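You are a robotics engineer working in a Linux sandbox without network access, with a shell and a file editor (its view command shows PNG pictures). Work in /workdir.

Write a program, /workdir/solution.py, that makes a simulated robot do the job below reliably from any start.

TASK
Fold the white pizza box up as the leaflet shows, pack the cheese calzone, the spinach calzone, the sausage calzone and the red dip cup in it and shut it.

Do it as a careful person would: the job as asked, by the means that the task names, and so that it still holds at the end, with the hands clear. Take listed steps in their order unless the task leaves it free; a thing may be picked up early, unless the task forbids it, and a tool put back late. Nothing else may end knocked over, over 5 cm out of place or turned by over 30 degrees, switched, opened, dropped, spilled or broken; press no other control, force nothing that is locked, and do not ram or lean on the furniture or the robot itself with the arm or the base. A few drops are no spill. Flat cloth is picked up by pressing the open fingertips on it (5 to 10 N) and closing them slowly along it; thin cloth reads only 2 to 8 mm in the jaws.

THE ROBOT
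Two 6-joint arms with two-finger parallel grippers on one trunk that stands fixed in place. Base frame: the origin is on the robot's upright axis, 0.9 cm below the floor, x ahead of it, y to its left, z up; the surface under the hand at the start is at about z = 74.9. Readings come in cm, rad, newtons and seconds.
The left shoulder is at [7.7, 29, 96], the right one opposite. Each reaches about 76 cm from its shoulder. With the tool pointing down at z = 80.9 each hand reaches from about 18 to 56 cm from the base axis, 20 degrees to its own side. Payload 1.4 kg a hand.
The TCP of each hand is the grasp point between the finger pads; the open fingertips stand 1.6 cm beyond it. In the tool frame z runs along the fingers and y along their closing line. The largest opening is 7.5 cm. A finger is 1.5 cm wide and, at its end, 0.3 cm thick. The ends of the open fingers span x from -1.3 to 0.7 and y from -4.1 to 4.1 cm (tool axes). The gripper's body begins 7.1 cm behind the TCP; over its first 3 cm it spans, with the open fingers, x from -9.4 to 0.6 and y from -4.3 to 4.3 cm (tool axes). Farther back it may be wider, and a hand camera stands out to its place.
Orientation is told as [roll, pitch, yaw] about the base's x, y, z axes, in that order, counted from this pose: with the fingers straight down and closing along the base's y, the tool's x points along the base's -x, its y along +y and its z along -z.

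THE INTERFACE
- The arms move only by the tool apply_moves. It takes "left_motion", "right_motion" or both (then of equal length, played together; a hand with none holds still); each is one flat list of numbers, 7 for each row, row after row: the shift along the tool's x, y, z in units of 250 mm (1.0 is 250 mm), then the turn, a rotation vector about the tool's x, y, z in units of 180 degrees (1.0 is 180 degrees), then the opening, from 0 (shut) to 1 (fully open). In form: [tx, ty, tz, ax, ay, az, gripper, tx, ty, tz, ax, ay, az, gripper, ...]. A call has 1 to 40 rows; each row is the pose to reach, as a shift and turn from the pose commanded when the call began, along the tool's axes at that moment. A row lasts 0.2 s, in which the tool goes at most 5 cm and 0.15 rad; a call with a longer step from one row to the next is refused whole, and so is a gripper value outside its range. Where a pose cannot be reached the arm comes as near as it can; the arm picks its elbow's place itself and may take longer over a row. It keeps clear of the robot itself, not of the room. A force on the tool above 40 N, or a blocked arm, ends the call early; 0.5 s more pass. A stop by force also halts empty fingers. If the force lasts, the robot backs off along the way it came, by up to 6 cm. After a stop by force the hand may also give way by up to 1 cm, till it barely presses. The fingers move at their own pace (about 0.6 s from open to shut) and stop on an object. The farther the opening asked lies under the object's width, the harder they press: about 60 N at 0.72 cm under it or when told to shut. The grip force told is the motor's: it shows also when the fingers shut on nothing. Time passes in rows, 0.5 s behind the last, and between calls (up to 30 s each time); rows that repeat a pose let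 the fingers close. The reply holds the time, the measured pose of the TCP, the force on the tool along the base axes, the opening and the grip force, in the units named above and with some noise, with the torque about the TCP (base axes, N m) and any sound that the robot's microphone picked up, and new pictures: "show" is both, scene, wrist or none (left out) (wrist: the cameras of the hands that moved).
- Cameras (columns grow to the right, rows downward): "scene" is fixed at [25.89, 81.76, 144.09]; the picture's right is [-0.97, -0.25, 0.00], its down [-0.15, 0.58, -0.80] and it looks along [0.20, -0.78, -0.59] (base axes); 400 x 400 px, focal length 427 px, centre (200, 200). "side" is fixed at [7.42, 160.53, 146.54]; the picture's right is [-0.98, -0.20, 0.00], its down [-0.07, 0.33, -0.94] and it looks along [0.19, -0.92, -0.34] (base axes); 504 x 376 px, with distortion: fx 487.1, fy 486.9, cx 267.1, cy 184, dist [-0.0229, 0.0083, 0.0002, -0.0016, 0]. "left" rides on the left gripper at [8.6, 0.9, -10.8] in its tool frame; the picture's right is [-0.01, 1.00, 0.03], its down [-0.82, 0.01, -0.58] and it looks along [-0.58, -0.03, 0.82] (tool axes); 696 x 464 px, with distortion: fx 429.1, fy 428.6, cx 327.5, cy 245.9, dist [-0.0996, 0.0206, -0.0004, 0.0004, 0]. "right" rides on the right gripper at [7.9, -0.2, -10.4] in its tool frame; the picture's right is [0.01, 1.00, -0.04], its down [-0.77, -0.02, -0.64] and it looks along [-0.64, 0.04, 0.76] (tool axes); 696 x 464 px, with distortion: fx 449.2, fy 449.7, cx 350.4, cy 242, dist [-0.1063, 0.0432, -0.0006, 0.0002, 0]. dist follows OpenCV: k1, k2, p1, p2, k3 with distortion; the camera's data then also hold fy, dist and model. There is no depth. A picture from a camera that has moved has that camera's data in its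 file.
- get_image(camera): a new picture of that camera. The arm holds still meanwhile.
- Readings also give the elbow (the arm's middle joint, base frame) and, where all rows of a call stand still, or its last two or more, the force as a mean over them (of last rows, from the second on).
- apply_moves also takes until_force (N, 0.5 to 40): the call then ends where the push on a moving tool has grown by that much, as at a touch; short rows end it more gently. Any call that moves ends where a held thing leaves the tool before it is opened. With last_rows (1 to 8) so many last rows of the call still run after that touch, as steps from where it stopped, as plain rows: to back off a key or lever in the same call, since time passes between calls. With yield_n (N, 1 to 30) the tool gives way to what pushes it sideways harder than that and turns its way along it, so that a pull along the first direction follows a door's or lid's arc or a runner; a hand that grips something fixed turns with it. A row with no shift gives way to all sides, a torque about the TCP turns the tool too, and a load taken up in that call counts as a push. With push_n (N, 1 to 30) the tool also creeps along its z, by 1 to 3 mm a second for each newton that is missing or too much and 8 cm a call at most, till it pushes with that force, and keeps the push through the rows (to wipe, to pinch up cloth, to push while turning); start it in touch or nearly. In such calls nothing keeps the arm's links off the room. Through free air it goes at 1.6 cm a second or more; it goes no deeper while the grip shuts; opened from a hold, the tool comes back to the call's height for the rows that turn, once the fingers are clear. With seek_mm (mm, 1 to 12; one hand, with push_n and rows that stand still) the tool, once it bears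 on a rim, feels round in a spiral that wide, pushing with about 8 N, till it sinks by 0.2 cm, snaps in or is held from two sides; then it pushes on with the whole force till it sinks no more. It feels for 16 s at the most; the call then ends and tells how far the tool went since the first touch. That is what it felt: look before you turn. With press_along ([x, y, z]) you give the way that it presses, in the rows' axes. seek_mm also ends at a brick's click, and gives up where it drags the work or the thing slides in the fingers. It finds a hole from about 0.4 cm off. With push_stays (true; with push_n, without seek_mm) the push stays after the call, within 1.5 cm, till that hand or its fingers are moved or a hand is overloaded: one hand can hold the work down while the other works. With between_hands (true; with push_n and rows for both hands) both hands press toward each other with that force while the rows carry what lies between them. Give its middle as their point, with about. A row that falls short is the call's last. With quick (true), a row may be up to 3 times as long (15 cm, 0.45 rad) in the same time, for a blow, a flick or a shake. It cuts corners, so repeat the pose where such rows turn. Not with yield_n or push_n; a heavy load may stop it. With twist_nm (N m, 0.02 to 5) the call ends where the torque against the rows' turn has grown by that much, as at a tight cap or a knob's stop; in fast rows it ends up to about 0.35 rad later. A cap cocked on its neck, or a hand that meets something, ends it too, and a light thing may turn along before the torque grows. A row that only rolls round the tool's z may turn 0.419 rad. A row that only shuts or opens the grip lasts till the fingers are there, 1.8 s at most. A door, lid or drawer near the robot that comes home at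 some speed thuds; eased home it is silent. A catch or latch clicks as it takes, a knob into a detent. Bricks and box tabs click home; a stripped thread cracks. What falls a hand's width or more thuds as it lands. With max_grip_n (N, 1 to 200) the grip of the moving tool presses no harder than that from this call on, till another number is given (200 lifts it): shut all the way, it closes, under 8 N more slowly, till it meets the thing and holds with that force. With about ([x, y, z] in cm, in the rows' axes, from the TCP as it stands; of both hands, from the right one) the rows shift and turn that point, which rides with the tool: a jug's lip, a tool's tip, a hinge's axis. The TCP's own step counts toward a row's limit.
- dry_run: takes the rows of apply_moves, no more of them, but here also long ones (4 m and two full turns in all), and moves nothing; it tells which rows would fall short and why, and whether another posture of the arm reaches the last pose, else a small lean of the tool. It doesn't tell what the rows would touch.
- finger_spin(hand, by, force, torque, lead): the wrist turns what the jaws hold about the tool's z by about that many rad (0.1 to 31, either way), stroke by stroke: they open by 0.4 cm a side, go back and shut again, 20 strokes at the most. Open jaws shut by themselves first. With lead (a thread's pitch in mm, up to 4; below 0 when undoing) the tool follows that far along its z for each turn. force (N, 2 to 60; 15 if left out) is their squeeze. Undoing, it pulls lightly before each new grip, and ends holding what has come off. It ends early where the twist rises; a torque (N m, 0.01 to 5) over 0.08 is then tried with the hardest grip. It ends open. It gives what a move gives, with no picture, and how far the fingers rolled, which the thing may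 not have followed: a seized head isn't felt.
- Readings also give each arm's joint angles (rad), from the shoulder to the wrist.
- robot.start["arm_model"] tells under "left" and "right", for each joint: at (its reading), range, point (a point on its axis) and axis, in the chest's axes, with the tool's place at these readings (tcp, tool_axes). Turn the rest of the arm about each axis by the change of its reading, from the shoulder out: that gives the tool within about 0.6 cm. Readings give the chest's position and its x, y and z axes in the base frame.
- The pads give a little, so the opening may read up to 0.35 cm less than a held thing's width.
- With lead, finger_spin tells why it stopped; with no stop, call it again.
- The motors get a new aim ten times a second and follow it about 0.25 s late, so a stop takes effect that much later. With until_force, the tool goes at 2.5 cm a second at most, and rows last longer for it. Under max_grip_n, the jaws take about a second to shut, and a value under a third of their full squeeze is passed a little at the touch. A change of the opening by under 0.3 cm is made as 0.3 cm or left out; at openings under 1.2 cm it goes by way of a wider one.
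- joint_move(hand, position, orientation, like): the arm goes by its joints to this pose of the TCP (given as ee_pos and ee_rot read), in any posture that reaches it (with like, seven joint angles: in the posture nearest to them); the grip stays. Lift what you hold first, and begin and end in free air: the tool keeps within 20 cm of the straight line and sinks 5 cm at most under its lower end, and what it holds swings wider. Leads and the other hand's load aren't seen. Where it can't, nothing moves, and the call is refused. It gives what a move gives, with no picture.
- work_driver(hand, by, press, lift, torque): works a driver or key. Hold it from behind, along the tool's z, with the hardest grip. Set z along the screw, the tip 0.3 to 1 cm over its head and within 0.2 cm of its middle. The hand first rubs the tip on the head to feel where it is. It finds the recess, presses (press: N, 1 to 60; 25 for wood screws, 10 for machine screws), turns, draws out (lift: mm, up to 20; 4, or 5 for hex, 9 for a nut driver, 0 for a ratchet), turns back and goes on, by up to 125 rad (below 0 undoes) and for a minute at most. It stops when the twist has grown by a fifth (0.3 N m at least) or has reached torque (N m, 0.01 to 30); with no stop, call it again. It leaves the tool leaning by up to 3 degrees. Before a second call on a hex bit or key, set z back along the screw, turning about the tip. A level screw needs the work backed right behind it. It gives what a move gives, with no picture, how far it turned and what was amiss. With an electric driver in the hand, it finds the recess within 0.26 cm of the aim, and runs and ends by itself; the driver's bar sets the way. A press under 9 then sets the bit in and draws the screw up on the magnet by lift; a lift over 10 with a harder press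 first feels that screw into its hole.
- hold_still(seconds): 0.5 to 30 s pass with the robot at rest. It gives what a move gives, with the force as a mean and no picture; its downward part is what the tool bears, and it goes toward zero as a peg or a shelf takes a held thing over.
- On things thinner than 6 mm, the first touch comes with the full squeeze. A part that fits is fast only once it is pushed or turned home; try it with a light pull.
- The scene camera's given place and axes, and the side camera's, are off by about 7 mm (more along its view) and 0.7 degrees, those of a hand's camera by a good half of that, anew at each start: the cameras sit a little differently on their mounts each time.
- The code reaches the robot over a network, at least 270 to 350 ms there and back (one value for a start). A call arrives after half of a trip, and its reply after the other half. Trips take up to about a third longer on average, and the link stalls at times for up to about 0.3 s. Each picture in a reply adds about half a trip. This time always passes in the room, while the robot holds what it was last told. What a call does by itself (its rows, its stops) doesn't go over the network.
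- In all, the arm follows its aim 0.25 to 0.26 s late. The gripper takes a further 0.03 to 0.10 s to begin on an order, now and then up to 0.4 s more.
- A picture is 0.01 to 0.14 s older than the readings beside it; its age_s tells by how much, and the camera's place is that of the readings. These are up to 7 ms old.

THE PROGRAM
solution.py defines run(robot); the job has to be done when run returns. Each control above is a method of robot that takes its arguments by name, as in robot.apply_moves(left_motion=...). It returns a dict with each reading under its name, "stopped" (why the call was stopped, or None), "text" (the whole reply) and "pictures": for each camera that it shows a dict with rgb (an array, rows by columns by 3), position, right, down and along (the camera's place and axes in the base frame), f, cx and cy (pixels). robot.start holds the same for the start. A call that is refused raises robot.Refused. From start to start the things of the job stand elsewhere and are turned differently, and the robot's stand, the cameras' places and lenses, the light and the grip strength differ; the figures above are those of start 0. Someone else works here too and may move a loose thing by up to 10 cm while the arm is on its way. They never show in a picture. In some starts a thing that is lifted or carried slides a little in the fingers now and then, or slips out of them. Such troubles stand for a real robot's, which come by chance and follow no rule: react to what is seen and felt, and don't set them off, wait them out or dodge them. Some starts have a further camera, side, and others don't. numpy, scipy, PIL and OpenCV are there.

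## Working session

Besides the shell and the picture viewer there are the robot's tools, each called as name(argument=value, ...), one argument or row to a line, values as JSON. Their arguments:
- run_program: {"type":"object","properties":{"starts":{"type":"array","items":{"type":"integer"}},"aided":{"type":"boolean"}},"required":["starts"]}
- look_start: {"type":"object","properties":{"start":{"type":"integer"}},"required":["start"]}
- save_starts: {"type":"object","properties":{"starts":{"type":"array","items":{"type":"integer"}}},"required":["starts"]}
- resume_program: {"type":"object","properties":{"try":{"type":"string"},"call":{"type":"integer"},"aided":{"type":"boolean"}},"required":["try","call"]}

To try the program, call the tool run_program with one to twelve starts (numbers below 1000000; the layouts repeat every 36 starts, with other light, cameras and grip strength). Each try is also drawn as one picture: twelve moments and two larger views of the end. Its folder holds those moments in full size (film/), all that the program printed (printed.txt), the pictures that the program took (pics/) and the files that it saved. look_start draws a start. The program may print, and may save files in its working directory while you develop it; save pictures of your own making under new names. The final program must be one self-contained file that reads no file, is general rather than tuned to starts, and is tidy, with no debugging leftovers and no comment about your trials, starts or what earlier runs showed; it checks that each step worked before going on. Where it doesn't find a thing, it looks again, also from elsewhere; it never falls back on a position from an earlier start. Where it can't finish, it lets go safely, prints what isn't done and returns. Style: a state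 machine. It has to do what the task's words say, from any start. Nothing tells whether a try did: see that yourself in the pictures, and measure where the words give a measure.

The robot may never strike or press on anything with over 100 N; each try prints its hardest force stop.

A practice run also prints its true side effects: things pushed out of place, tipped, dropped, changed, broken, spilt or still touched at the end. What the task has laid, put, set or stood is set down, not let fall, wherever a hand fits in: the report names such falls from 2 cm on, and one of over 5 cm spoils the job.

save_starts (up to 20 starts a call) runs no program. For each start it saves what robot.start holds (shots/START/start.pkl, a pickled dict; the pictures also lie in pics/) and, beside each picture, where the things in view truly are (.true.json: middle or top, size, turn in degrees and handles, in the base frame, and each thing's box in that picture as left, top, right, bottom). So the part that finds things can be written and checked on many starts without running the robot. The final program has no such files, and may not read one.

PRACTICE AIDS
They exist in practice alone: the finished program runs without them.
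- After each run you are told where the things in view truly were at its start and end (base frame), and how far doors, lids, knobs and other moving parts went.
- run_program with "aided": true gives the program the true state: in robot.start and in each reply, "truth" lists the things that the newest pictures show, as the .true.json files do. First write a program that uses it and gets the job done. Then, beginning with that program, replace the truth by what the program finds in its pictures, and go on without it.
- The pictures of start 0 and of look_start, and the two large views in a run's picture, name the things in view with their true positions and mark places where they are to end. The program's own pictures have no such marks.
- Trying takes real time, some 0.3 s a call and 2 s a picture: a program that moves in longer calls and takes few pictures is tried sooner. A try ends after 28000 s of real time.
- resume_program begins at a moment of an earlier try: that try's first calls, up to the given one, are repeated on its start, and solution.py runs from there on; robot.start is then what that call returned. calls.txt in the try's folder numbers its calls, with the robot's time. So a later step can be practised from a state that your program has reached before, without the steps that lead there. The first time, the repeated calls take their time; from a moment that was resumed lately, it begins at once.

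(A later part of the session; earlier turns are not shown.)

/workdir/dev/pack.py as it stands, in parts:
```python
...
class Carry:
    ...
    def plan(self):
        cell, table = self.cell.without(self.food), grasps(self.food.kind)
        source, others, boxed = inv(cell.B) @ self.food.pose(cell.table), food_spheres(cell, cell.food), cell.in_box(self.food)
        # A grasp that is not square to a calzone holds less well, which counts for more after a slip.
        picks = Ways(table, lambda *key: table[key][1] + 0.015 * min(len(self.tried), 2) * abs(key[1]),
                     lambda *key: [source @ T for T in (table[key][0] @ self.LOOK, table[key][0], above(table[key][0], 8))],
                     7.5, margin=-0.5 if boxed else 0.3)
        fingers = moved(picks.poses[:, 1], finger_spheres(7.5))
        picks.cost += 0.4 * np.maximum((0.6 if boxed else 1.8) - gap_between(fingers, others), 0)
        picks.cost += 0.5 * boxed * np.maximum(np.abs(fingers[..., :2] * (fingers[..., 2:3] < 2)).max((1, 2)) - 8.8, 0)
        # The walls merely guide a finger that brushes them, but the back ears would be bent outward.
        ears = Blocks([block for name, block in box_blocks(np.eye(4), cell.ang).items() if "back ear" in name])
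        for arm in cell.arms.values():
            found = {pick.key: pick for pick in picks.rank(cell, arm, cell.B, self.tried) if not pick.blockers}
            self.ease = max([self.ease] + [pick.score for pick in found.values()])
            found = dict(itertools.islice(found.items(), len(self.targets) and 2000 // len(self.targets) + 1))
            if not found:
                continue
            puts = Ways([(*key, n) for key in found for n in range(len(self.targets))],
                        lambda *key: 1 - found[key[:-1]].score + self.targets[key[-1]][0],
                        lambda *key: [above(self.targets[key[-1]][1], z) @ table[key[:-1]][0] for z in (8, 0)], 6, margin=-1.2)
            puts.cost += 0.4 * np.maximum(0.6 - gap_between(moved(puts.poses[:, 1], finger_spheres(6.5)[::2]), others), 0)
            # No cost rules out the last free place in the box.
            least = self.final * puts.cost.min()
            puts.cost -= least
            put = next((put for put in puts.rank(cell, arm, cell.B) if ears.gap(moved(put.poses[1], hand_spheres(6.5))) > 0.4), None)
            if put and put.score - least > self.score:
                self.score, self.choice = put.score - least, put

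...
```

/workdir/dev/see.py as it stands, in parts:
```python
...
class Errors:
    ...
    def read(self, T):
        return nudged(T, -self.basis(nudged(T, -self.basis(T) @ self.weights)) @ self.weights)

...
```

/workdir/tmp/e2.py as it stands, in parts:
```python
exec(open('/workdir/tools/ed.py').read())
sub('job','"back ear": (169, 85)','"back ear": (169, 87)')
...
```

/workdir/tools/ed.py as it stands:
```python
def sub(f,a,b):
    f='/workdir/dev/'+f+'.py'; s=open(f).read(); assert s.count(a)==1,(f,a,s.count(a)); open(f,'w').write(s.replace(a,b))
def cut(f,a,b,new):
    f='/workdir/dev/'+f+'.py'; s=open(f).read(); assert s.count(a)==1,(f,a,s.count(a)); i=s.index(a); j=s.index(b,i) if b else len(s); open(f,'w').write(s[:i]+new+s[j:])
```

```bash
cd /workdir && ./ln 102 . 200 | head -20; ./ln 103 . 200 | head -50; python3 tools/lg.py 103_start437 511 540 cheese | cut -c1-130 | grep -v 'go<[vp][ia][er]'
```

```text
== 102_start438
[585] 574 Ear be- r(30,0,180)  v0.64 sw103/1 ^99 be-=85(86) s-=89(89) | 42.5 15.7 178 e0.1,0.0,0
[589] READY [42.6 15.6 73.8] 178 ([42.6, 15.7, 73.7], 178.0) inland 11.7 ca[38. 18.] ca[48. 11.] ca[44. 20.] cu[37.  8.]
[606] 589 LiftLid lid r(1,29,1,-20,0) l(-20,1) v0.65 ^10 back=6(4) lid=-4(0) flap=62(63) w+=90(92) w-=94(94) be+=88(83) be-=85(93) | 42.3 15.5 178 e0.4,0.2,-0
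[657]   MISREAD flap=88(61)
[657] 606 ShutLid lid r(20,-1,-4,11.5) l(-10,1) v0.79 ^92 back=90(88) lid=92(93) flap=88(61) w+=90(91) w-=94(95) be+=90(83) be-=90(86) | 43.2 15.1 176 e0.1,-0.0,-1
[661]   MISREAD flap=88(61) be+=90(101)
[662] CHECK [43.4 14.9 73.8] 175 ([43.3, 15.1, 73.7], 175.0) inland 12.7 ca[38. 17.] ca[48. 11.] ca[44. 20.] cu[37.  8.] back=90(88) lid=92(93) flap=88(61) be+=90(101)
[662] END CHECK faults 0 cpu 57
== 103_start437
[512]   hover calzone  shown 0.83 off 0.11 score 0.83
[516] 509 Carry calzone [38. 23.] l(180,0,0,0,0,3) v-1.10 to [ 5.4 -2.6]-90 seen [ 4.1 -6.7] 0.8 true [ 4.7 -6.7  1.2] 1
[516] FAULT PACK left arm: stopped in row 2 (left hand): the force on the tool passed its limit at 40 N (the readings are from 
[528] RECOVER [42.  16.5 75.2] 179 ([42.8, 16.1, 75.1], 178.0) inland 23.3 ca[ 37. -45.] ca[24. 44.] ca[38. 23.] cu[36. 10.]
[532]   hover calzone MISS shown 0.66 off 1.18 score 0.00
[533] 528 Carry calzone [38. 23.] l(180,0,-20,0,0,3) v-1.31 to [ 5.4 -2.6]-90 seen [ 4.6 -6.6] 0.6 true [ 4.7 -6.7  1.1] 0
[536]   hover calzone  shown 0.60 off 0.80 score 0.00
[541] 533 Carry calzone [38. 23.] l(180,0,-25,0,0,3) v-1.48 to [ 5.4 -2.6]-90 seen [ 4.6 -6.6] 1.6 true [ 4.7 -6.8  1.1] 0
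[541] FAULT PACK left arm: stopped in row 3 (left hand): the force on the tool passed its limit at 43 N (the readings are from 
[553] RECOVER [47.1 16.6 75.2] 176 ([47.9, 16.1, 75.1], 175.0) inland 28.4 ca[ 37. -45.] ca[24. 44.] ca[41. 23.] cu[41. 10.]
[556]   hover calzone  shown 1.00 off 0.27 score 0.90
[570] 553 Carry calzone [ 37. -45.] r(180,0,0,0,0,15) v0.70 to [ 0. 25.]90 w4.9 d[0.  0.  0.1] seen [ 0.1 25. ] 0.2 true [-0.  25.5  1.1] 0
[577]   hover calzone  shown 0.66 off 1.25 score 0.78
[590] 570 Carry calzone [45. -8.] l(0,0,-35,0,-1.2,1) v0.28 to [-3. -5.]180 w4.54 d[-0.2 -0.  -0.1] seen [-3.9 -4.6] 0.5 true [-3.8 -4.9  1.2] 0
[594]   hover calzone  shown 0.97 off 0.10 score 0.93
[609] 590 Carry calzone [24. 44.] l(180,7,25,0,0,1) v-0.00 to [-5.4  3.8]90 w4.82 d[0. 0. 0.] seen [-5.2  3.7] 0.2 true [-5.1  3.7  1.2] 0
[612] READY [47.3 16.6 75.1] 175 ([47.9, 16.1, 75.0], 175.0) inland 28.6 ca[51. 21.] ca[52. 13.] ca[44. 24.] cu[41. 10.]
[621]   MISREAD flap=66(74)
[621] 612 Move s+ l(0,-1,0,1)  v1.00 ^89 s+=89(89) be+=85(85) | 39.6 7.5 178 e0.5,-0.8,0
[636] 621 LiftLid lid r(1,29,1,-20,0) l(-10,1) v0.65 ^6 back=6(4) lid=-3(0) flap=66(67) w+=90(94) w-=99(99) be+=86(86) be-=91(93) | 39.5 7.3 177 e0.6,-0.6,1
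[699] 636 ShutLid lid r(0,-1,0,10) l(0,1) v0.91 ^75 back=50(51) lid=45(44) flap=66(67) w+=90(89) w-=99(95) be+=86(85) be-=88(87) | 39.5 6.3 178 e0.5,-0.5,0
[748]   MISREAD flap=89(67) be-=90(112)
[748] 699 ShutLid lid r(10,-1,4,11.5) l(-30,1) v0.82 ^92 back=90(89) lid=92(93) flap=89(67) w+=88(88) w-=94(95) be+=90(85) be-=90(112) | 39.5 6.8 181 e0.5,-0.6,0
[752]   MISREAD flap=89(63) be+=90(98) be-=90(112)
[753] CHECK [39.4  6.6 75.2] 180 ([40.0, 6.2, 75.0], -179.0) inland 20.0 ca[44. 11.] ca[45.  2.] ca[36. 13.] cu[34. -1.] back=90(89) lid=92(93) flap=89(63) be+=90(98) be-=90(112)
[753] END CHECK faults 2 cpu 112
511 l line<carry 4.2,-6.7,6.7 F 5,-0,1 w7.43 g0 box 0.0,0.0 -0  4.7,-6.8,1.2/175/0 
513 l line<pick 4.1,-6.9,5.0 F 2,4,29 w7.41 g0 box 0.0,0.0 -0 t1 4.7,-6.9,1.0/175/1 
514 l settle<pick 4.5,-6.9,4.7 F -1,3,32 w7.42 g0 box 0.0,0.0 -1 t2 4.7,-6.8,1.0/175/2 
515 l settle<pick 4.5,-6.9,4.6 F -0,3,34 w7.42 g0 box 0.0,-0.1 -1 t2 4.7,-6.7,1.0/175/2 
516 l settle<pick 4.2,-6.8,5.2 F -1,2,7 w7.42 g0 box 0.0,-0.1 -1 t1 4.7,-6.7,1.2/175/1 stopped in row 2 (left hand): the force on 
517 r bear<release 13.4,60.6,20.3 F -4,1,1 w7.5 g0 box 0.0,0.0 -0  4.7,-6.7,1.1/175/0 
518 r jaws<release 13.4,60.6,20.3 F -3,0,1 w7.5 g0 box 0.0,0.0 -0  4.7,-6.7,1.1/175/0 
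519 l bear<release 4.2,-6.7,5.2 F -3,2,10 w7.42 g0 box 0.0,0.0 -0  4.7,-6.7,1.1/175/0 
520 l jaws<release 4.2,-6.7,5.2 F -2,3,9 w7.43 g0 box 0.0,0.0 -0  4.7,-6.7,1.1/175/0 
521 l line<rise 4.7,-6.8,9.2 F 0,1,-3 w7.43 g0 box 0.0,0.0 -0  4.7,-6.7,1.1/175/0 
529 l go<carry 10.6,-6.9,7.5 F -1,-2,2 w7.5 g0 box 0.0,0.0 -0  4.7,-6.7,1.1/175/0 
530 l line<carry 4.8,-6.6,6.6 F 4,-1,0 w7.5 g0 box 0.0,0.0 -0  4.7,-6.7,1.1/175/0 
531 l settle<carry 4.3,-6.6,6.7 F 5,-1,-0 w7.5 g0 box 0.0,0.0 -0  4.7,-6.7,1.1/175/0 
534 l go<carry 11.0,-6.9,7.2 F -4,1,0 w7.5 g0 box 0.0,0.0 -0  4.7,-6.7,1.1/175/0 
535 l line<carry 4.3,-6.5,6.9 F 4,-0,0 w7.5 g0 box 0.0,0.0 -0  4.7,-6.7,1.1/175/0 
537 l line<pick -0.5,-7.1,4.8 F 8,-0,23 w7.5 g0 box -4.9,-0.2 -3  4.8,-6.8,1.1/172/0 
538 l settle<pick -0.3,-7.1,4.4 F 6,1,27 w7.5 g0 box -4.9,-0.2 -3  4.7,-6.8,1.1/172/0 
539 l settle<pick -0.0,-7.1,4.3 F 6,-0,29 w7.5 g0 box -4.9,-0.2 -3  4.7,-6.8,1.1/172/0 
540 l settle<pick 0.0,-7.1,4.2 F 8,0,35 w7.5 g0 box -4.9,-0.2 -3  4.7,-6.8,1.1/172/0 
```

```bash
cd /workdir && cat > tmp/e3.py <<'E'
exec(open('/workdir/tools/ed.py').read())
sub('pack','''        picks.cost += 0.5 * boxed * np.maximum(np.abs(fingers[..., :2] * (fingers[..., 2:3] < 2)).max((1, 2)) - 8.8, 0)
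''','''        picks.cost += 3 * boxed * np.maximum(np.abs(fingers[..., :2] * (fingers[..., 2:3] < 1.5) - (0, 0.2)).max((1, 2)) - 9, 0)
''')
E
python3 tmp/e3.py; ./mk blob x8; python3 tools/lg.py 103_start437 654 694 back lid flap wing+ wing- | cut -c1-130 | awk 'NR<=14 || NR>=32'
```

```text
654 r line<follow 0.5,1.9,11.2 F 5,5,0 w0.0 g42 box -0.1,-0.3 1  90 56 66 90 99 
655 l line<feel_wall 0.5,-10.1,4.0 F -5,-4,-2 w0.0 g38 box -0.1,0.5 -0  90 58 66 90 99 
656 l line<tuck 0.9,-14.0,6.9 F -0,1,-2 w0.0 g38 box -0.1,0.5 -0  90 58 66 90 99 
658 r line<follow 0.7,1.9,8.9 F 4,3,2 w0.0 g41 box -0.1,0.5 -0  90 69 66 90 99 
659 l line<tuck 1.0,-7.3,6.4 F -4,-4,-3 w0.0 g37 box -0.1,0.5 -0  90 68 101 90 99 
660 r line<follow 0.7,2.0,8.9 F 5,7,8 w0.0 g42 box -0.1,0.5 -0  90 68 101 90 99 
661 l line<tuck 1.1,-7.0,5.9 F 0,-3,0 w0.0 g38 box -0.1,0.5 -0  90 69 105 90 99 
662 r line<follow 0.7,2.0,8.8 F 4,5,7 w0.0 g42 box -0.1,0.5 -0  90 69 105 90 99 
663 l line<tuck 1.1,-6.6,5.4 F 1,-3,-0 w0.0 g37 box -0.1,0.5 -0  88 72 109 90 99 
664 r line<follow 0.7,2.0,8.6 F 5,7,7 w0.0 g41 box -0.1,0.5 -0  88 72 109 90 99 
665 l line<tuck 1.0,-6.6,5.1 F 1,-3,0 w0.0 g38 box -0.1,0.5 -0  88 73 109 90 99 
666 r line<follow 0.7,2.0,8.4 F 4,5,7 w0.0 g42 box -0.1,0.5 -0  88 73 110 90 99 
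667 l line<tuck 1.1,-6.2,4.8 F -0,-3,-0 w0.0 g38 box -0.1,0.5 -0  88 74 114 90 99 
668 r line<follow 0.7,1.9,8.2 F 5,6,8 w0.0 g42 box -0.1,0.5 -0  88 74 114 90 99 
686 r line<follow 0.7,1.6,7.8 F -2,1,14 w0.0 g41 box -0.1,0.5 -0  90 74 105 90 99 
687 l line<tuck 1.1,-7.7,4.3 F 4,1,1 w0.0 g37 box -0.1,0.5 -0  90 74 105 90 99 
688 r line<follow 0.7,1.6,7.8 F 0,1,13 w0.0 g42 box -0.1,0.5 -0  90 74 105 90 99 
689 l line<tuck 1.1,-7.7,4.3 F 4,0,-0 w0.0 g37 box -0.1,0.5 -0  90 74 105 90 99 
690 r line<follow 0.7,1.6,7.8 F -2,1,14 w0.0 g41 box -0.1,0.5 -0  90 74 105 90 99 
691 r line<follow 0.9,3.0,10.1 F -5,-3,-0 w0.0 g42 box 0.1,0.9 -0  86 68 67 90 99 
692 l line<tuck 0.9,-13.9,6.7 F 5,2,1 w0.0 g37 box 0.1,0.9 -0  86 68 67 90 99 
693 r line<follow 0.8,26.0,14.8 F -0,-0,2 w0.0 g42 box 0.1,0.9 -0  50 45 66 90 99 
694 r line<give_way 0.6,31.3,21.9 F 0,1,-2 w0.0 g41 box 0.1,0.9 -0  50 45 66 90 99 
```

resume_program(
  try="098_start437",
  call=508,
  aided=true,
)

```text
start 437: the program ran to its end; ended at 2038 s after 161 calls; force stops 0; side effects: cheese calzone was let fall 4 cm into its place; picture: runs/104_start437/film.png
truly, at the start (base frame, cm): white pizza box middle [33.0, 17.0, 75.0], turned -177.0 degrees; cheese calzone middle [51.8, 42.2, 75.9], turned -169.0 degrees; white pizza box inside top [33.0, 16.8, 75.2], turned -177.0 degrees; spinach calzone middle [38.9, -45.2, 75.9], turned 125.0 degrees; sausage calzone middle [24.7, 43.5, 75.9], turned 169.0 degrees; red dip cup middle [41.9, -27.5, 76.2], turned -160.0 degrees; white pizza box right lid wing middle [22.6, -10.1, 75.0], turned to 0.0 degrees (shut 90.0, open 0.0); white pizza box lid middle [34.3, -9.1, 75.0], turned to 0.0 degrees (shut 90.0, open 0.0); white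 pizza box right back ear middle [20.9, 3.1, 75.0], turned to 0.0 degrees (shut 90.0, open 0.0); white pizza box back wall middle [33.7, 3.6, 75.0], turned to -0.0 degrees (shut 90.0, open 0.0); white pizza box lid flap middle [35.0, -21.5, 75.0], turned to 0.0 degrees (shut 90.0, open 0.0); white pizza box right side middle [20.2, 16.3, 75.0], turned to 0.0 degrees (shut 90.0, open 0.0); white pizza box left lid wing middle [46.2, -8.9, 75.0], turned to 0.0 degrees (shut 90.0, open 0.0); white pizza box front wall middle [32.3, 30.3, 75.0], turned to -0.0 degrees (shut 90.0, open 0.0); white pizza box right front ear middle [19.5, 29.5, 75.0], turned to -0.0 degrees (shut 90.0, open 0.0); white pizza box wall top middle [32.1, 33.3, 75.0], turned to -0.0 degrees (shut 90.0, open 0.0)
truly, at the end (base frame, cm): white pizza box middle [43.1, 9.9, 75.0], turned 179.0 degrees; cheese calzone middle [37.9, 12.9, 76.2], turned 89.0 degrees; white pizza box inside top [43.1, 9.7, 75.2], turned 179.0 degrees; spinach calzone middle [48.4, 6.3, 76.2], turned -92.0 degrees; sausage calzone middle [24.7, 43.5, 75.9], turned 169.0 degrees; red dip cup middle [37.2, 3.0, 76.5], turned -46.0 degrees; white pizza box lid flap middle [42.6, -27.3, 77.1], turned to 65.9 degrees (shut 90.0, open 0.0); white pizza box wall top middle [43.2, 20.3, 80.4], turned to 81.8 degrees (shut 90.0, open 0.0); white pizza box front wall middle [43.3, 20.6, 77.7], turned to 89.5 degrees (shut 90.0, open 0.0); white pizza box inner wall middle [43.2, 19.9, 77.8], turned to 97.3 degrees (shut 90.0, open 0.0); white pizza box right lid wing middle [33.2, -16.4, 77.2], turned to 95.5 degrees (shut 90.0, open 0.0); white pizza box lid middle [42.7, -16.2, 75.0], turned to -0.0 degrees (shut 90.0,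 open 0.0); white pizza box right side middle [32.9, 10.1, 77.7], turned to 88.7 degrees (shut 90.0, open 0.0); filling hopper middle [59.4, -62.2, 78.1], turned 94.0 degrees; white pizza box left lid wing middle [52.1, -16.7, 77.1], turned to 99.2 degrees (shut 90.0, open 0.0)
truly, parts that move: white pizza box right lid wing turns from 90 (shut) to 0 (open) degrees: 0 at the start, 0 to 95.5 on the way, 95.5 at the end; white pizza box lid turns from 90 (shut) to 0 (open) degrees: 0 at the start, 0 to 0 on the way, -0 at the end; white pizza box right back ear turns from 90 (shut) to 0 (open) degrees: 0 at the start, 0 to 85.5 on the way, 85.4 at the end; white pizza box back wall turns from 90 (shut) to 0 (open) degrees: -0 at the start, -0 to -0 on the way, 0 at the end; white pizza box lid flap turns from 90 (shut) to 0 (open) degrees: 0 at the start, 0 to 66 on the way, 65.9 at the end; white pizza box right side turns from 90 (shut) to 0 (open) degrees: 0 at the start, 0 to 88.7 on the way, 88.7 at the end; white pizza box left lid wing turns from 90 (shut) to 0 (open) degrees: 0 at the start, 0 to 99.2 on the way, 99.2 at the end; white pizza box front wall turns from 90 (shut) to 0 (open) degrees: -0 at the start, -0 to 89.5 on the way, 89.5 at the end
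[670] END PACK faults 9 cpu 79
```

```bash
cd /workdir && ./ln 104 'Carry|Rake|FAULT' 200 | head -24
```

```text
== 104_start437
[518] 509 Rake che [38. 23.] r(280,2,-0.8,51,270,0) v1.56 true [38. 23.] 175.0 [38. 20.] 175.0
[527] 518 Rake che [38. 20.] r(280,2,-0.8,51,270,0) v1.34 true [38. 20.] 175.0 [39. 17.] 175.0
[536] 527 Rake che [38. 18.] l(260,2,-0.8,51,240,0) v1.33 true [39. 17.] 175.0 [38. 14.] 164.0
[553] 536 Carry calzone [38. 14.] l(180,0,0,0,0,3) v0.46 to [ 5.4 -2.6]-90 w4.79 d[ 0.  -0.   0.1] seen [ 5.4 -2.5] 0.5 true [ 5.3 -2.9  1.2] 0
[570] 553 Carry calzone [ 37. -45.] r(180,-7,-30,0,0,3) v0.43 to [-5.4  3.8]90 w4.82 d[ 0.  -0.   0.1] seen [-5.6  3.2] 0.3 true [-5.4  3.5  1.2] 0
[570] FAULT PACK a calzone is out of reach
[582] FAULT PACK a calzone is out of reach
[593] FAULT PACK a calzone is out of reach
[604] FAULT PACK a calzone is out of reach
[615] FAULT PACK a calzone is out of reach
[626] FAULT PACK a calzone is out of reach
[637] FAULT PACK a calzone is out of reach
[648] FAULT PACK a calzone is out of reach
[659] FAULT PACK a calzone is out of reach
```

```bash
cd /workdir && ls && wc -l dev/*.py && cat dev/job.py
```

```text
__pycache__
blob
cases
dev
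ln
lp
mk
mockall
old
pics
runs
shots
solution.py
start0
tmp
tools
   276 dev/arm.py
     1 dev/blob.py
   111 dev/box.py
    62 dev/cam.py
   184 dev/cell.py
   164 dev/dev.py
   386 dev/folds.py
    18 dev/head.py
   293 dev/job.py
   176 dev/kin.py
   204 dev/lid.py
   276 dev/pack.py
   332 dev/plan.py
   332 dev/see.py
    89 dev/solid.py
   161 dev/things.py
    51 dev/x1.py
     3 dev/x10.py
     5 dev/x11.py
    22 dev/x2.py
     3 dev/x3.py
     9 dev/x4.py
    33 dev/x5.py
    11 dev/x6.py
     9 dev/x7.py
     2 dev/x8.py
     5 dev/x9.py
  3218 total
def look_round(cell, aside=0.0):
    """Pictures of all of the table that the hands can reach."""
    shots = []
    for arm in cell.arms.values():
        for x, y, distance in ((32, 12, 45), (66, 4, 55), (58, 42, 48), (36, 52, 45)):
            shots += view(cell, arm, np.array([x + aside / 2, (y + aside) * SIDE[arm.name], cell.table]), distance, 7.5)
        cell.park(arm)
    return shots + [cell.snap("scene")]


def calibrate(cell, arm, shots):
    """Learns the errors of an arm, its camera and its fingers from views of the blank with the hand turned all ways."""
    shots = [s for s in shots if s.camera == arm.name]
    cell.park(arm.other)
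    for k, (height, turns) in enumerate(((15, (0, 180)), (11, (90, 270)), (12, (45, 135, 225, 315)),
                                         (5, (0, 180)), (5, (90, 270)))):
        choice = Ways(itertools.product((0, 15), turns, (-8, 12, 20) if k < 3 else (0, 5)),
                      lambda tilt, turn, y: 0.01 * tilt + 0.01 * abs(y - 3),
                      lambda tilt, turn, y: [placed(rot(Y * -tilt * DEG) @ rz(turn * DEG) @ DOWN, np.array([0, y, height]))],
                      7.5).best(cell, arm)
        if choice:
            arm.go(cell.B @ choice.poses[0], 7.5, show="wrist")
            shots += cell.fresh
            cell.confirm_box()
        offset = tool_offset(shots) if k >= 2 else None
        if offset is not None:
            arm.offset = offset
            return


def release(cell, arm):
    """Sets down or lets go what the hand holds and lifts it clear; each move is made as far as it will go."""
    with contextlib.suppress(Fault):
        if len(arm.burden) and arm.width > 3:
            arm.nudge(-Z * (lowest(moved(arm.pose(), arm.burden)) - cell.table - CARD), 0.8, loose=True)
        arm.bear((0, 0, 0), rows=2)
    arm.burden = arm.burden[:0]
    with contextlib.suppress(Fault):
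        arm.jaws(min(7.5, arm.width + 1.5 * (arm.width > 0.08)), max_grip_n=200, loose=True)
    away = unit((arm.pose() - arm.other.pose())[:3, 3] * (1, 1, 0))
    for aside in (0 * away, 3 * away, 3 * X, 3 * Y * SIDE[arm.name]):
        height = lowest(arm.spheres()) - cell.table
        if height < 8:
            with contextlib.suppress(Fault):
                arm.rise(10 - height, aside)


def release_both(cell):
    """Frees the hands, the upper one first, as the lower one may be holding the blank in place."""
    arms = sorted(cell.arms.values(), key=lambda arm: -arm.pose()[2, 3])
    for arm in arms:
        release(cell, arm)
    for arm in arms:
        with contextlib.suppress(cell.robot.Refused):
            arm.resync()


def easiest(steps):
    """The step that is done best where the box lies, and its plan."""
    return max(((step, step.plan(step.cell.B)) for step in steps), key=lambda pair: pair[1].score, default=(None, NO_PLAN))


class State(enum.Enum):
    SURVEY = "find the box"
    SIDES = "fold the sides up"
    EARS = "fold the ears in"
    FRONT = "roll the front wall over the ears"
    FLAPS = "fold the lid's wings and flap"
    PACK = "pack the food"
    READY = "look the packed box over"
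    SHUT = "shut the lid"
    CHECK = "check the shut box"
    FIND_FOOD = "look for the food"
    RECOVER = "let go and look again"
    GIVE_UP = "give up"
    DONE = "done"


class Job:
    """The state machine. A visit to a state does one piece of what the measured box still lacks."""

    STAGES = list(State)[:9]
    VISITS = {State.SURVEY: 4, State.SIDES: 28, State.EARS: 28, State.FRONT: 36, State.FLAPS: 32, State.PACK: 28,
              State.READY: 20, State.SHUT: 16, State.CHECK: 5, State.FIND_FOOD: 12, State.RECOVER: 40, State.GIVE_UP: 1}
    # How far each panel is bent so that it springs back to about upright, and the least angle that will do.
    # The flap is left leaning outward: it holds the lid shut by pressing on the front wall.
    BENDS = {"side": (148, 76), "front ear": (148, 70), "back ear": (169, 87), "wing": (160, 84), "flap": (112, 61)}

    def __init__(self, robot):
        self.cell = Cell(robot)
        self.first = self.cell.fresh
        self.state = self.stage = State.SURVEY
        self.visits = collections.Counter()
        self.step, self.moves, self.trouble = None, [], "it did not work in several tries"

    def run(self):
        while self.state is not State.DONE:
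            self.state = self.visit(self.state)

    def visit(self, state):
        self.visits[state] += 1
        if state in self.STAGES:
            self.stage, self.step = state, None
        if self.visits[state] > self.VISITS[state]:
            return State.GIVE_UP
        try:
            return getattr(self, state.name.lower())()
        except (Fault, self.cell.robot.Refused) as fault:
            self.trouble = str(fault)
            return State.RECOVER

    def survey(self):
        cell = self.cell
        shots = look_round(cell, 4 * (self.visits[State.SURVEY] - 1))
        middle = sorted(shots[:-1], key=lambda s: abs(s.on_level(s.size / 2, cell.table)[0, 1]))[:4]
        cell.find_box(shots[-1:] + middle + self.first, 26, 180)
        blank = [(T, low - 0.8, high + 0.8) for T, low, high in box_blocks(cell.B, cell.ang).values()]
        shots, self.first = self.first + shots, []
        for arm in (None, *cell.arms.values()):
            if arm:
                calibrate(cell, arm, shots)
            for shot in shots:
                cell.box.place(shot)
            *cell.edges, foot = find_edges([Map(shot, cell.table, blank) for shot in shots], cell.B[:2, 3])
            cell.leaflet = (above(foot, cell.table), (0, -22, 0), (20, 22, 27))
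        cell.watch(shots)
        return State.SIDES

    def find_food(self):
        self.cell.watch(look_round(self.cell, (0, 7, -7)[self.visits[State.FIND_FOOD] % 3]))
        return self.stage

    def lacking(self, *kinds):
        """The next step for each panel of these kinds that does not stand yet."""
        cell, steps = self.cell, []
        for name in PANELS:
            kind = name.rstrip("+-")
            if kind not in kinds:
                continue
            bend = Ear if "ear" in kind else Sweep
            (top, least), tries = self.BENDS[kind], min(len(cell.tried[bend.__name__, name]), 3)
            if cell.ang[name] < 8 and bend is Sweep:
                steps.append(Pinch(cell, name))
            elif cell.ang[name] < least - 3 * max(tries - 1, 0):
                steps.append(bend(cell, name, min(top + 4 * tries, 172)))
        return steps

    def advance(self, steps):
        """Does the easiest of the steps, or the next thing that brings the box to a place where it can be done."""
        cell = self.cell
        if cell.food_missing():
            return State.FIND_FOOD
        step, plan = easiest(steps)
        station, blockers = best_station(cell, step, plan, self.moves)
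        strays = list(filter(cell.on_lid if self.stage in (State.READY, State.SHUT) else cell.on_blank, cell.food))
        if strays + blockers:
            return self.clear((strays + blockers)[0], station)
        if station is not cell.B:
            step, plan = easiest([Move(cell, wall, station) for wall in handles(cell)])
            if not plan.work:
                step, plan = easiest([Drag(cell, station)])
            if not plan.work:
                raise Fault("the box cannot be moved")
        self.step, self.moves = step, self.moves + [step] if isinstance(step, (Move, Drag)) else []
        step.perform(plan)
        return self.stage

    def clear(self, food, station):
        """Takes a piece of food out of the way; if there is no place for it, the work goes round it."""
        cell = self.cell
        carries = [Carry(cell, food, targets) for targets in (aside_targets(cell, food, station), relay_targets(cell, 0.8))]
        food.toll += 0.05
        if carries[0].ease < 0.2 and Rake(cell, food).choice or any(carry.choice for carry in carries):
            return self.carry(carries)
        food.toll += 1
        return self.stage

    def carry(self, carries):
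        self.step = max(carries, key=lambda carry: carry.score)
        if self.step.ease < 0.2 and not self.cell.in_box(self.step.food):
            rake = Rake(self.cell, self.step.food)
            if rake.choice and not (self.step.choice and len(rake.tried) > 5):
                self.step = rake
        if not self.step.choice:
            raise Fault(f"a {self.step.food.kind} is out of reach")
        self.step.perform()
        return self.stage

    def sides(self):
        steps = self.lacking("side")
        return self.advance(steps) if steps else State.EARS

    def set_right(self, names):
        """The steps that set these panels to their proper angles, unless that has just been done."""
        return [Move(self.cell, name, self.cell.B) for name in names if all(move.name != name for move in self.moves)]

    def overbent(self, *kinds):
        return self.set_right(name for kind in kinds for name in PANELS
                              if name.startswith(kind) and self.cell.ang[name] > Move.ANGLES[kind][1])

    def ears(self):
        # The inner wall's edge is lifted first: afterwards the ears would be in the hand's way.
        if apply(unfold(self.cell.ang)["inner"], (0, -21.9, 0))[2] < 0.75:
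            return self.advance([Pinch(self.cell, "inner")])
        steps = self.lacking("front ear", "back ear")
        # The ears of a side that leans inward would jam on the base.
        return self.advance(self.overbent("side") or steps) if steps else State.FRONT

    def front(self):
        cell = self.cell
        if cell.box.latched:
            return State.FLAPS if cell.clicks >= 2 or len(cell.tried["Latch", "front"]) > 1 else self.advance([Latch(cell)])
        # The ears of a side that has sagged stand too high for the inner wall to get over them.
        return self.advance(self.set_right(name for name in handles(cell) if cell.ang[name] < 78) or [Roll(cell)])

    def lid_folds(self):
        return self.lacking("wing") or self.lacking("flap") or self.overbent("wing", "flap")

    def flaps(self):
        steps = self.lid_folds()
        return self.advance(steps) if steps else State.PACK

    def pack(self):
        cell = self.cell
        if cell.food_missing():
            return State.FIND_FOOD
        loose = [food for food in cell.food if not packed(cell, food)]
        if not loose:
            return State.READY
        carries = [Carry(cell, food, slot_targets(cell, food), True) for food in loose]
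        # What lies astray in the box is laid right first; if the fingers do not fit in beside it, it is slid free.
        stray = next((carry for carry in carries if cell.in_box(carry.food)), None)
        if stray and not stray.choice:
            stray.food.stuck += 1
            self.step = Rake(cell, stray.food)
            if self.step.choice:
                self.step.perform()
            return State.PACK
        if not stray and max(carry.score for carry in carries) < 0.3:
            carries += [Carry(cell, food, relay_targets(cell.without(food), 0.3 + 0.45 * food.relays)) for food in loose]
        return self.carry([stray] if stray else carries)

    def ready(self):
        """A finger may have bent a panel while packing; an ear that stands outward would keep the back wall down."""
        cell, ears, visits = self.cell, ("back ear+", "back ear-"), self.visits[State.READY]
        shots = overview(cell, (0, 9, 2), 38)
        cell.box.loosen(0.4, 1)
        cell.inspect(shots, ears)
        cell.watch(shots)
        if cell.food_missing() or not all(packed(cell, food) for food in cell.food):
            return State.PACK
        steps = [Ear(cell, name, min(92 + 10 * visits, 165)) for name in ears
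                 if cell.ang[name] < max(86 - 2 * visits, 79)] or self.lid_folds()
        return self.advance(steps) if steps and visits < 14 else State.SHUT

    def shut(self):
        cell = self.cell
        if lid_shut(cell):
            return State.CHECK
        return self.advance([ShutLid(cell) if cell.lid_lifted or lid_slope(cell) > 14 else LiftLid(cell)])

    def check(self):
        cell = self.cell
        cell.box.loosen(0.4, 1)
        cell.inspect(overview(cell, (0, -1, 5), 42, Y), ["lid"])
        cell.park(*cell.arms.values())
        return State.DONE if lid_shut(cell, 3) else State.SHUT

    def recover(self):
        cell = self.cell
        release_both(cell)
        if self.stage is not State.SURVEY:
            shots = overview(cell, (0, 5, 0), 44)
            cell.park(*cell.arms.values())
            scene = cell.snap("scene")
            cell.find_box([scene] + shots, 15, 45)
            cell.inspect(shots, self.step.changes if self.step else [])
            cell.watch([scene] + shots)
        return self.stage

    def give_up(self):
        try:
            release_both(self.cell)
            self.cell.park(*self.cell.arms.values())
        except (Fault, self.cell.robot.Refused) as fault:
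            print(f"The hands could not be drawn clear: {fault}")
        left = ", ".join(stage.value for stage in self.STAGES[self.STAGES.index(self.stage):])
        print(f"Not done: {left}. Last trouble: {self.trouble}.")
        return State.DONE


def run(robot):
    Job(robot).run()
```

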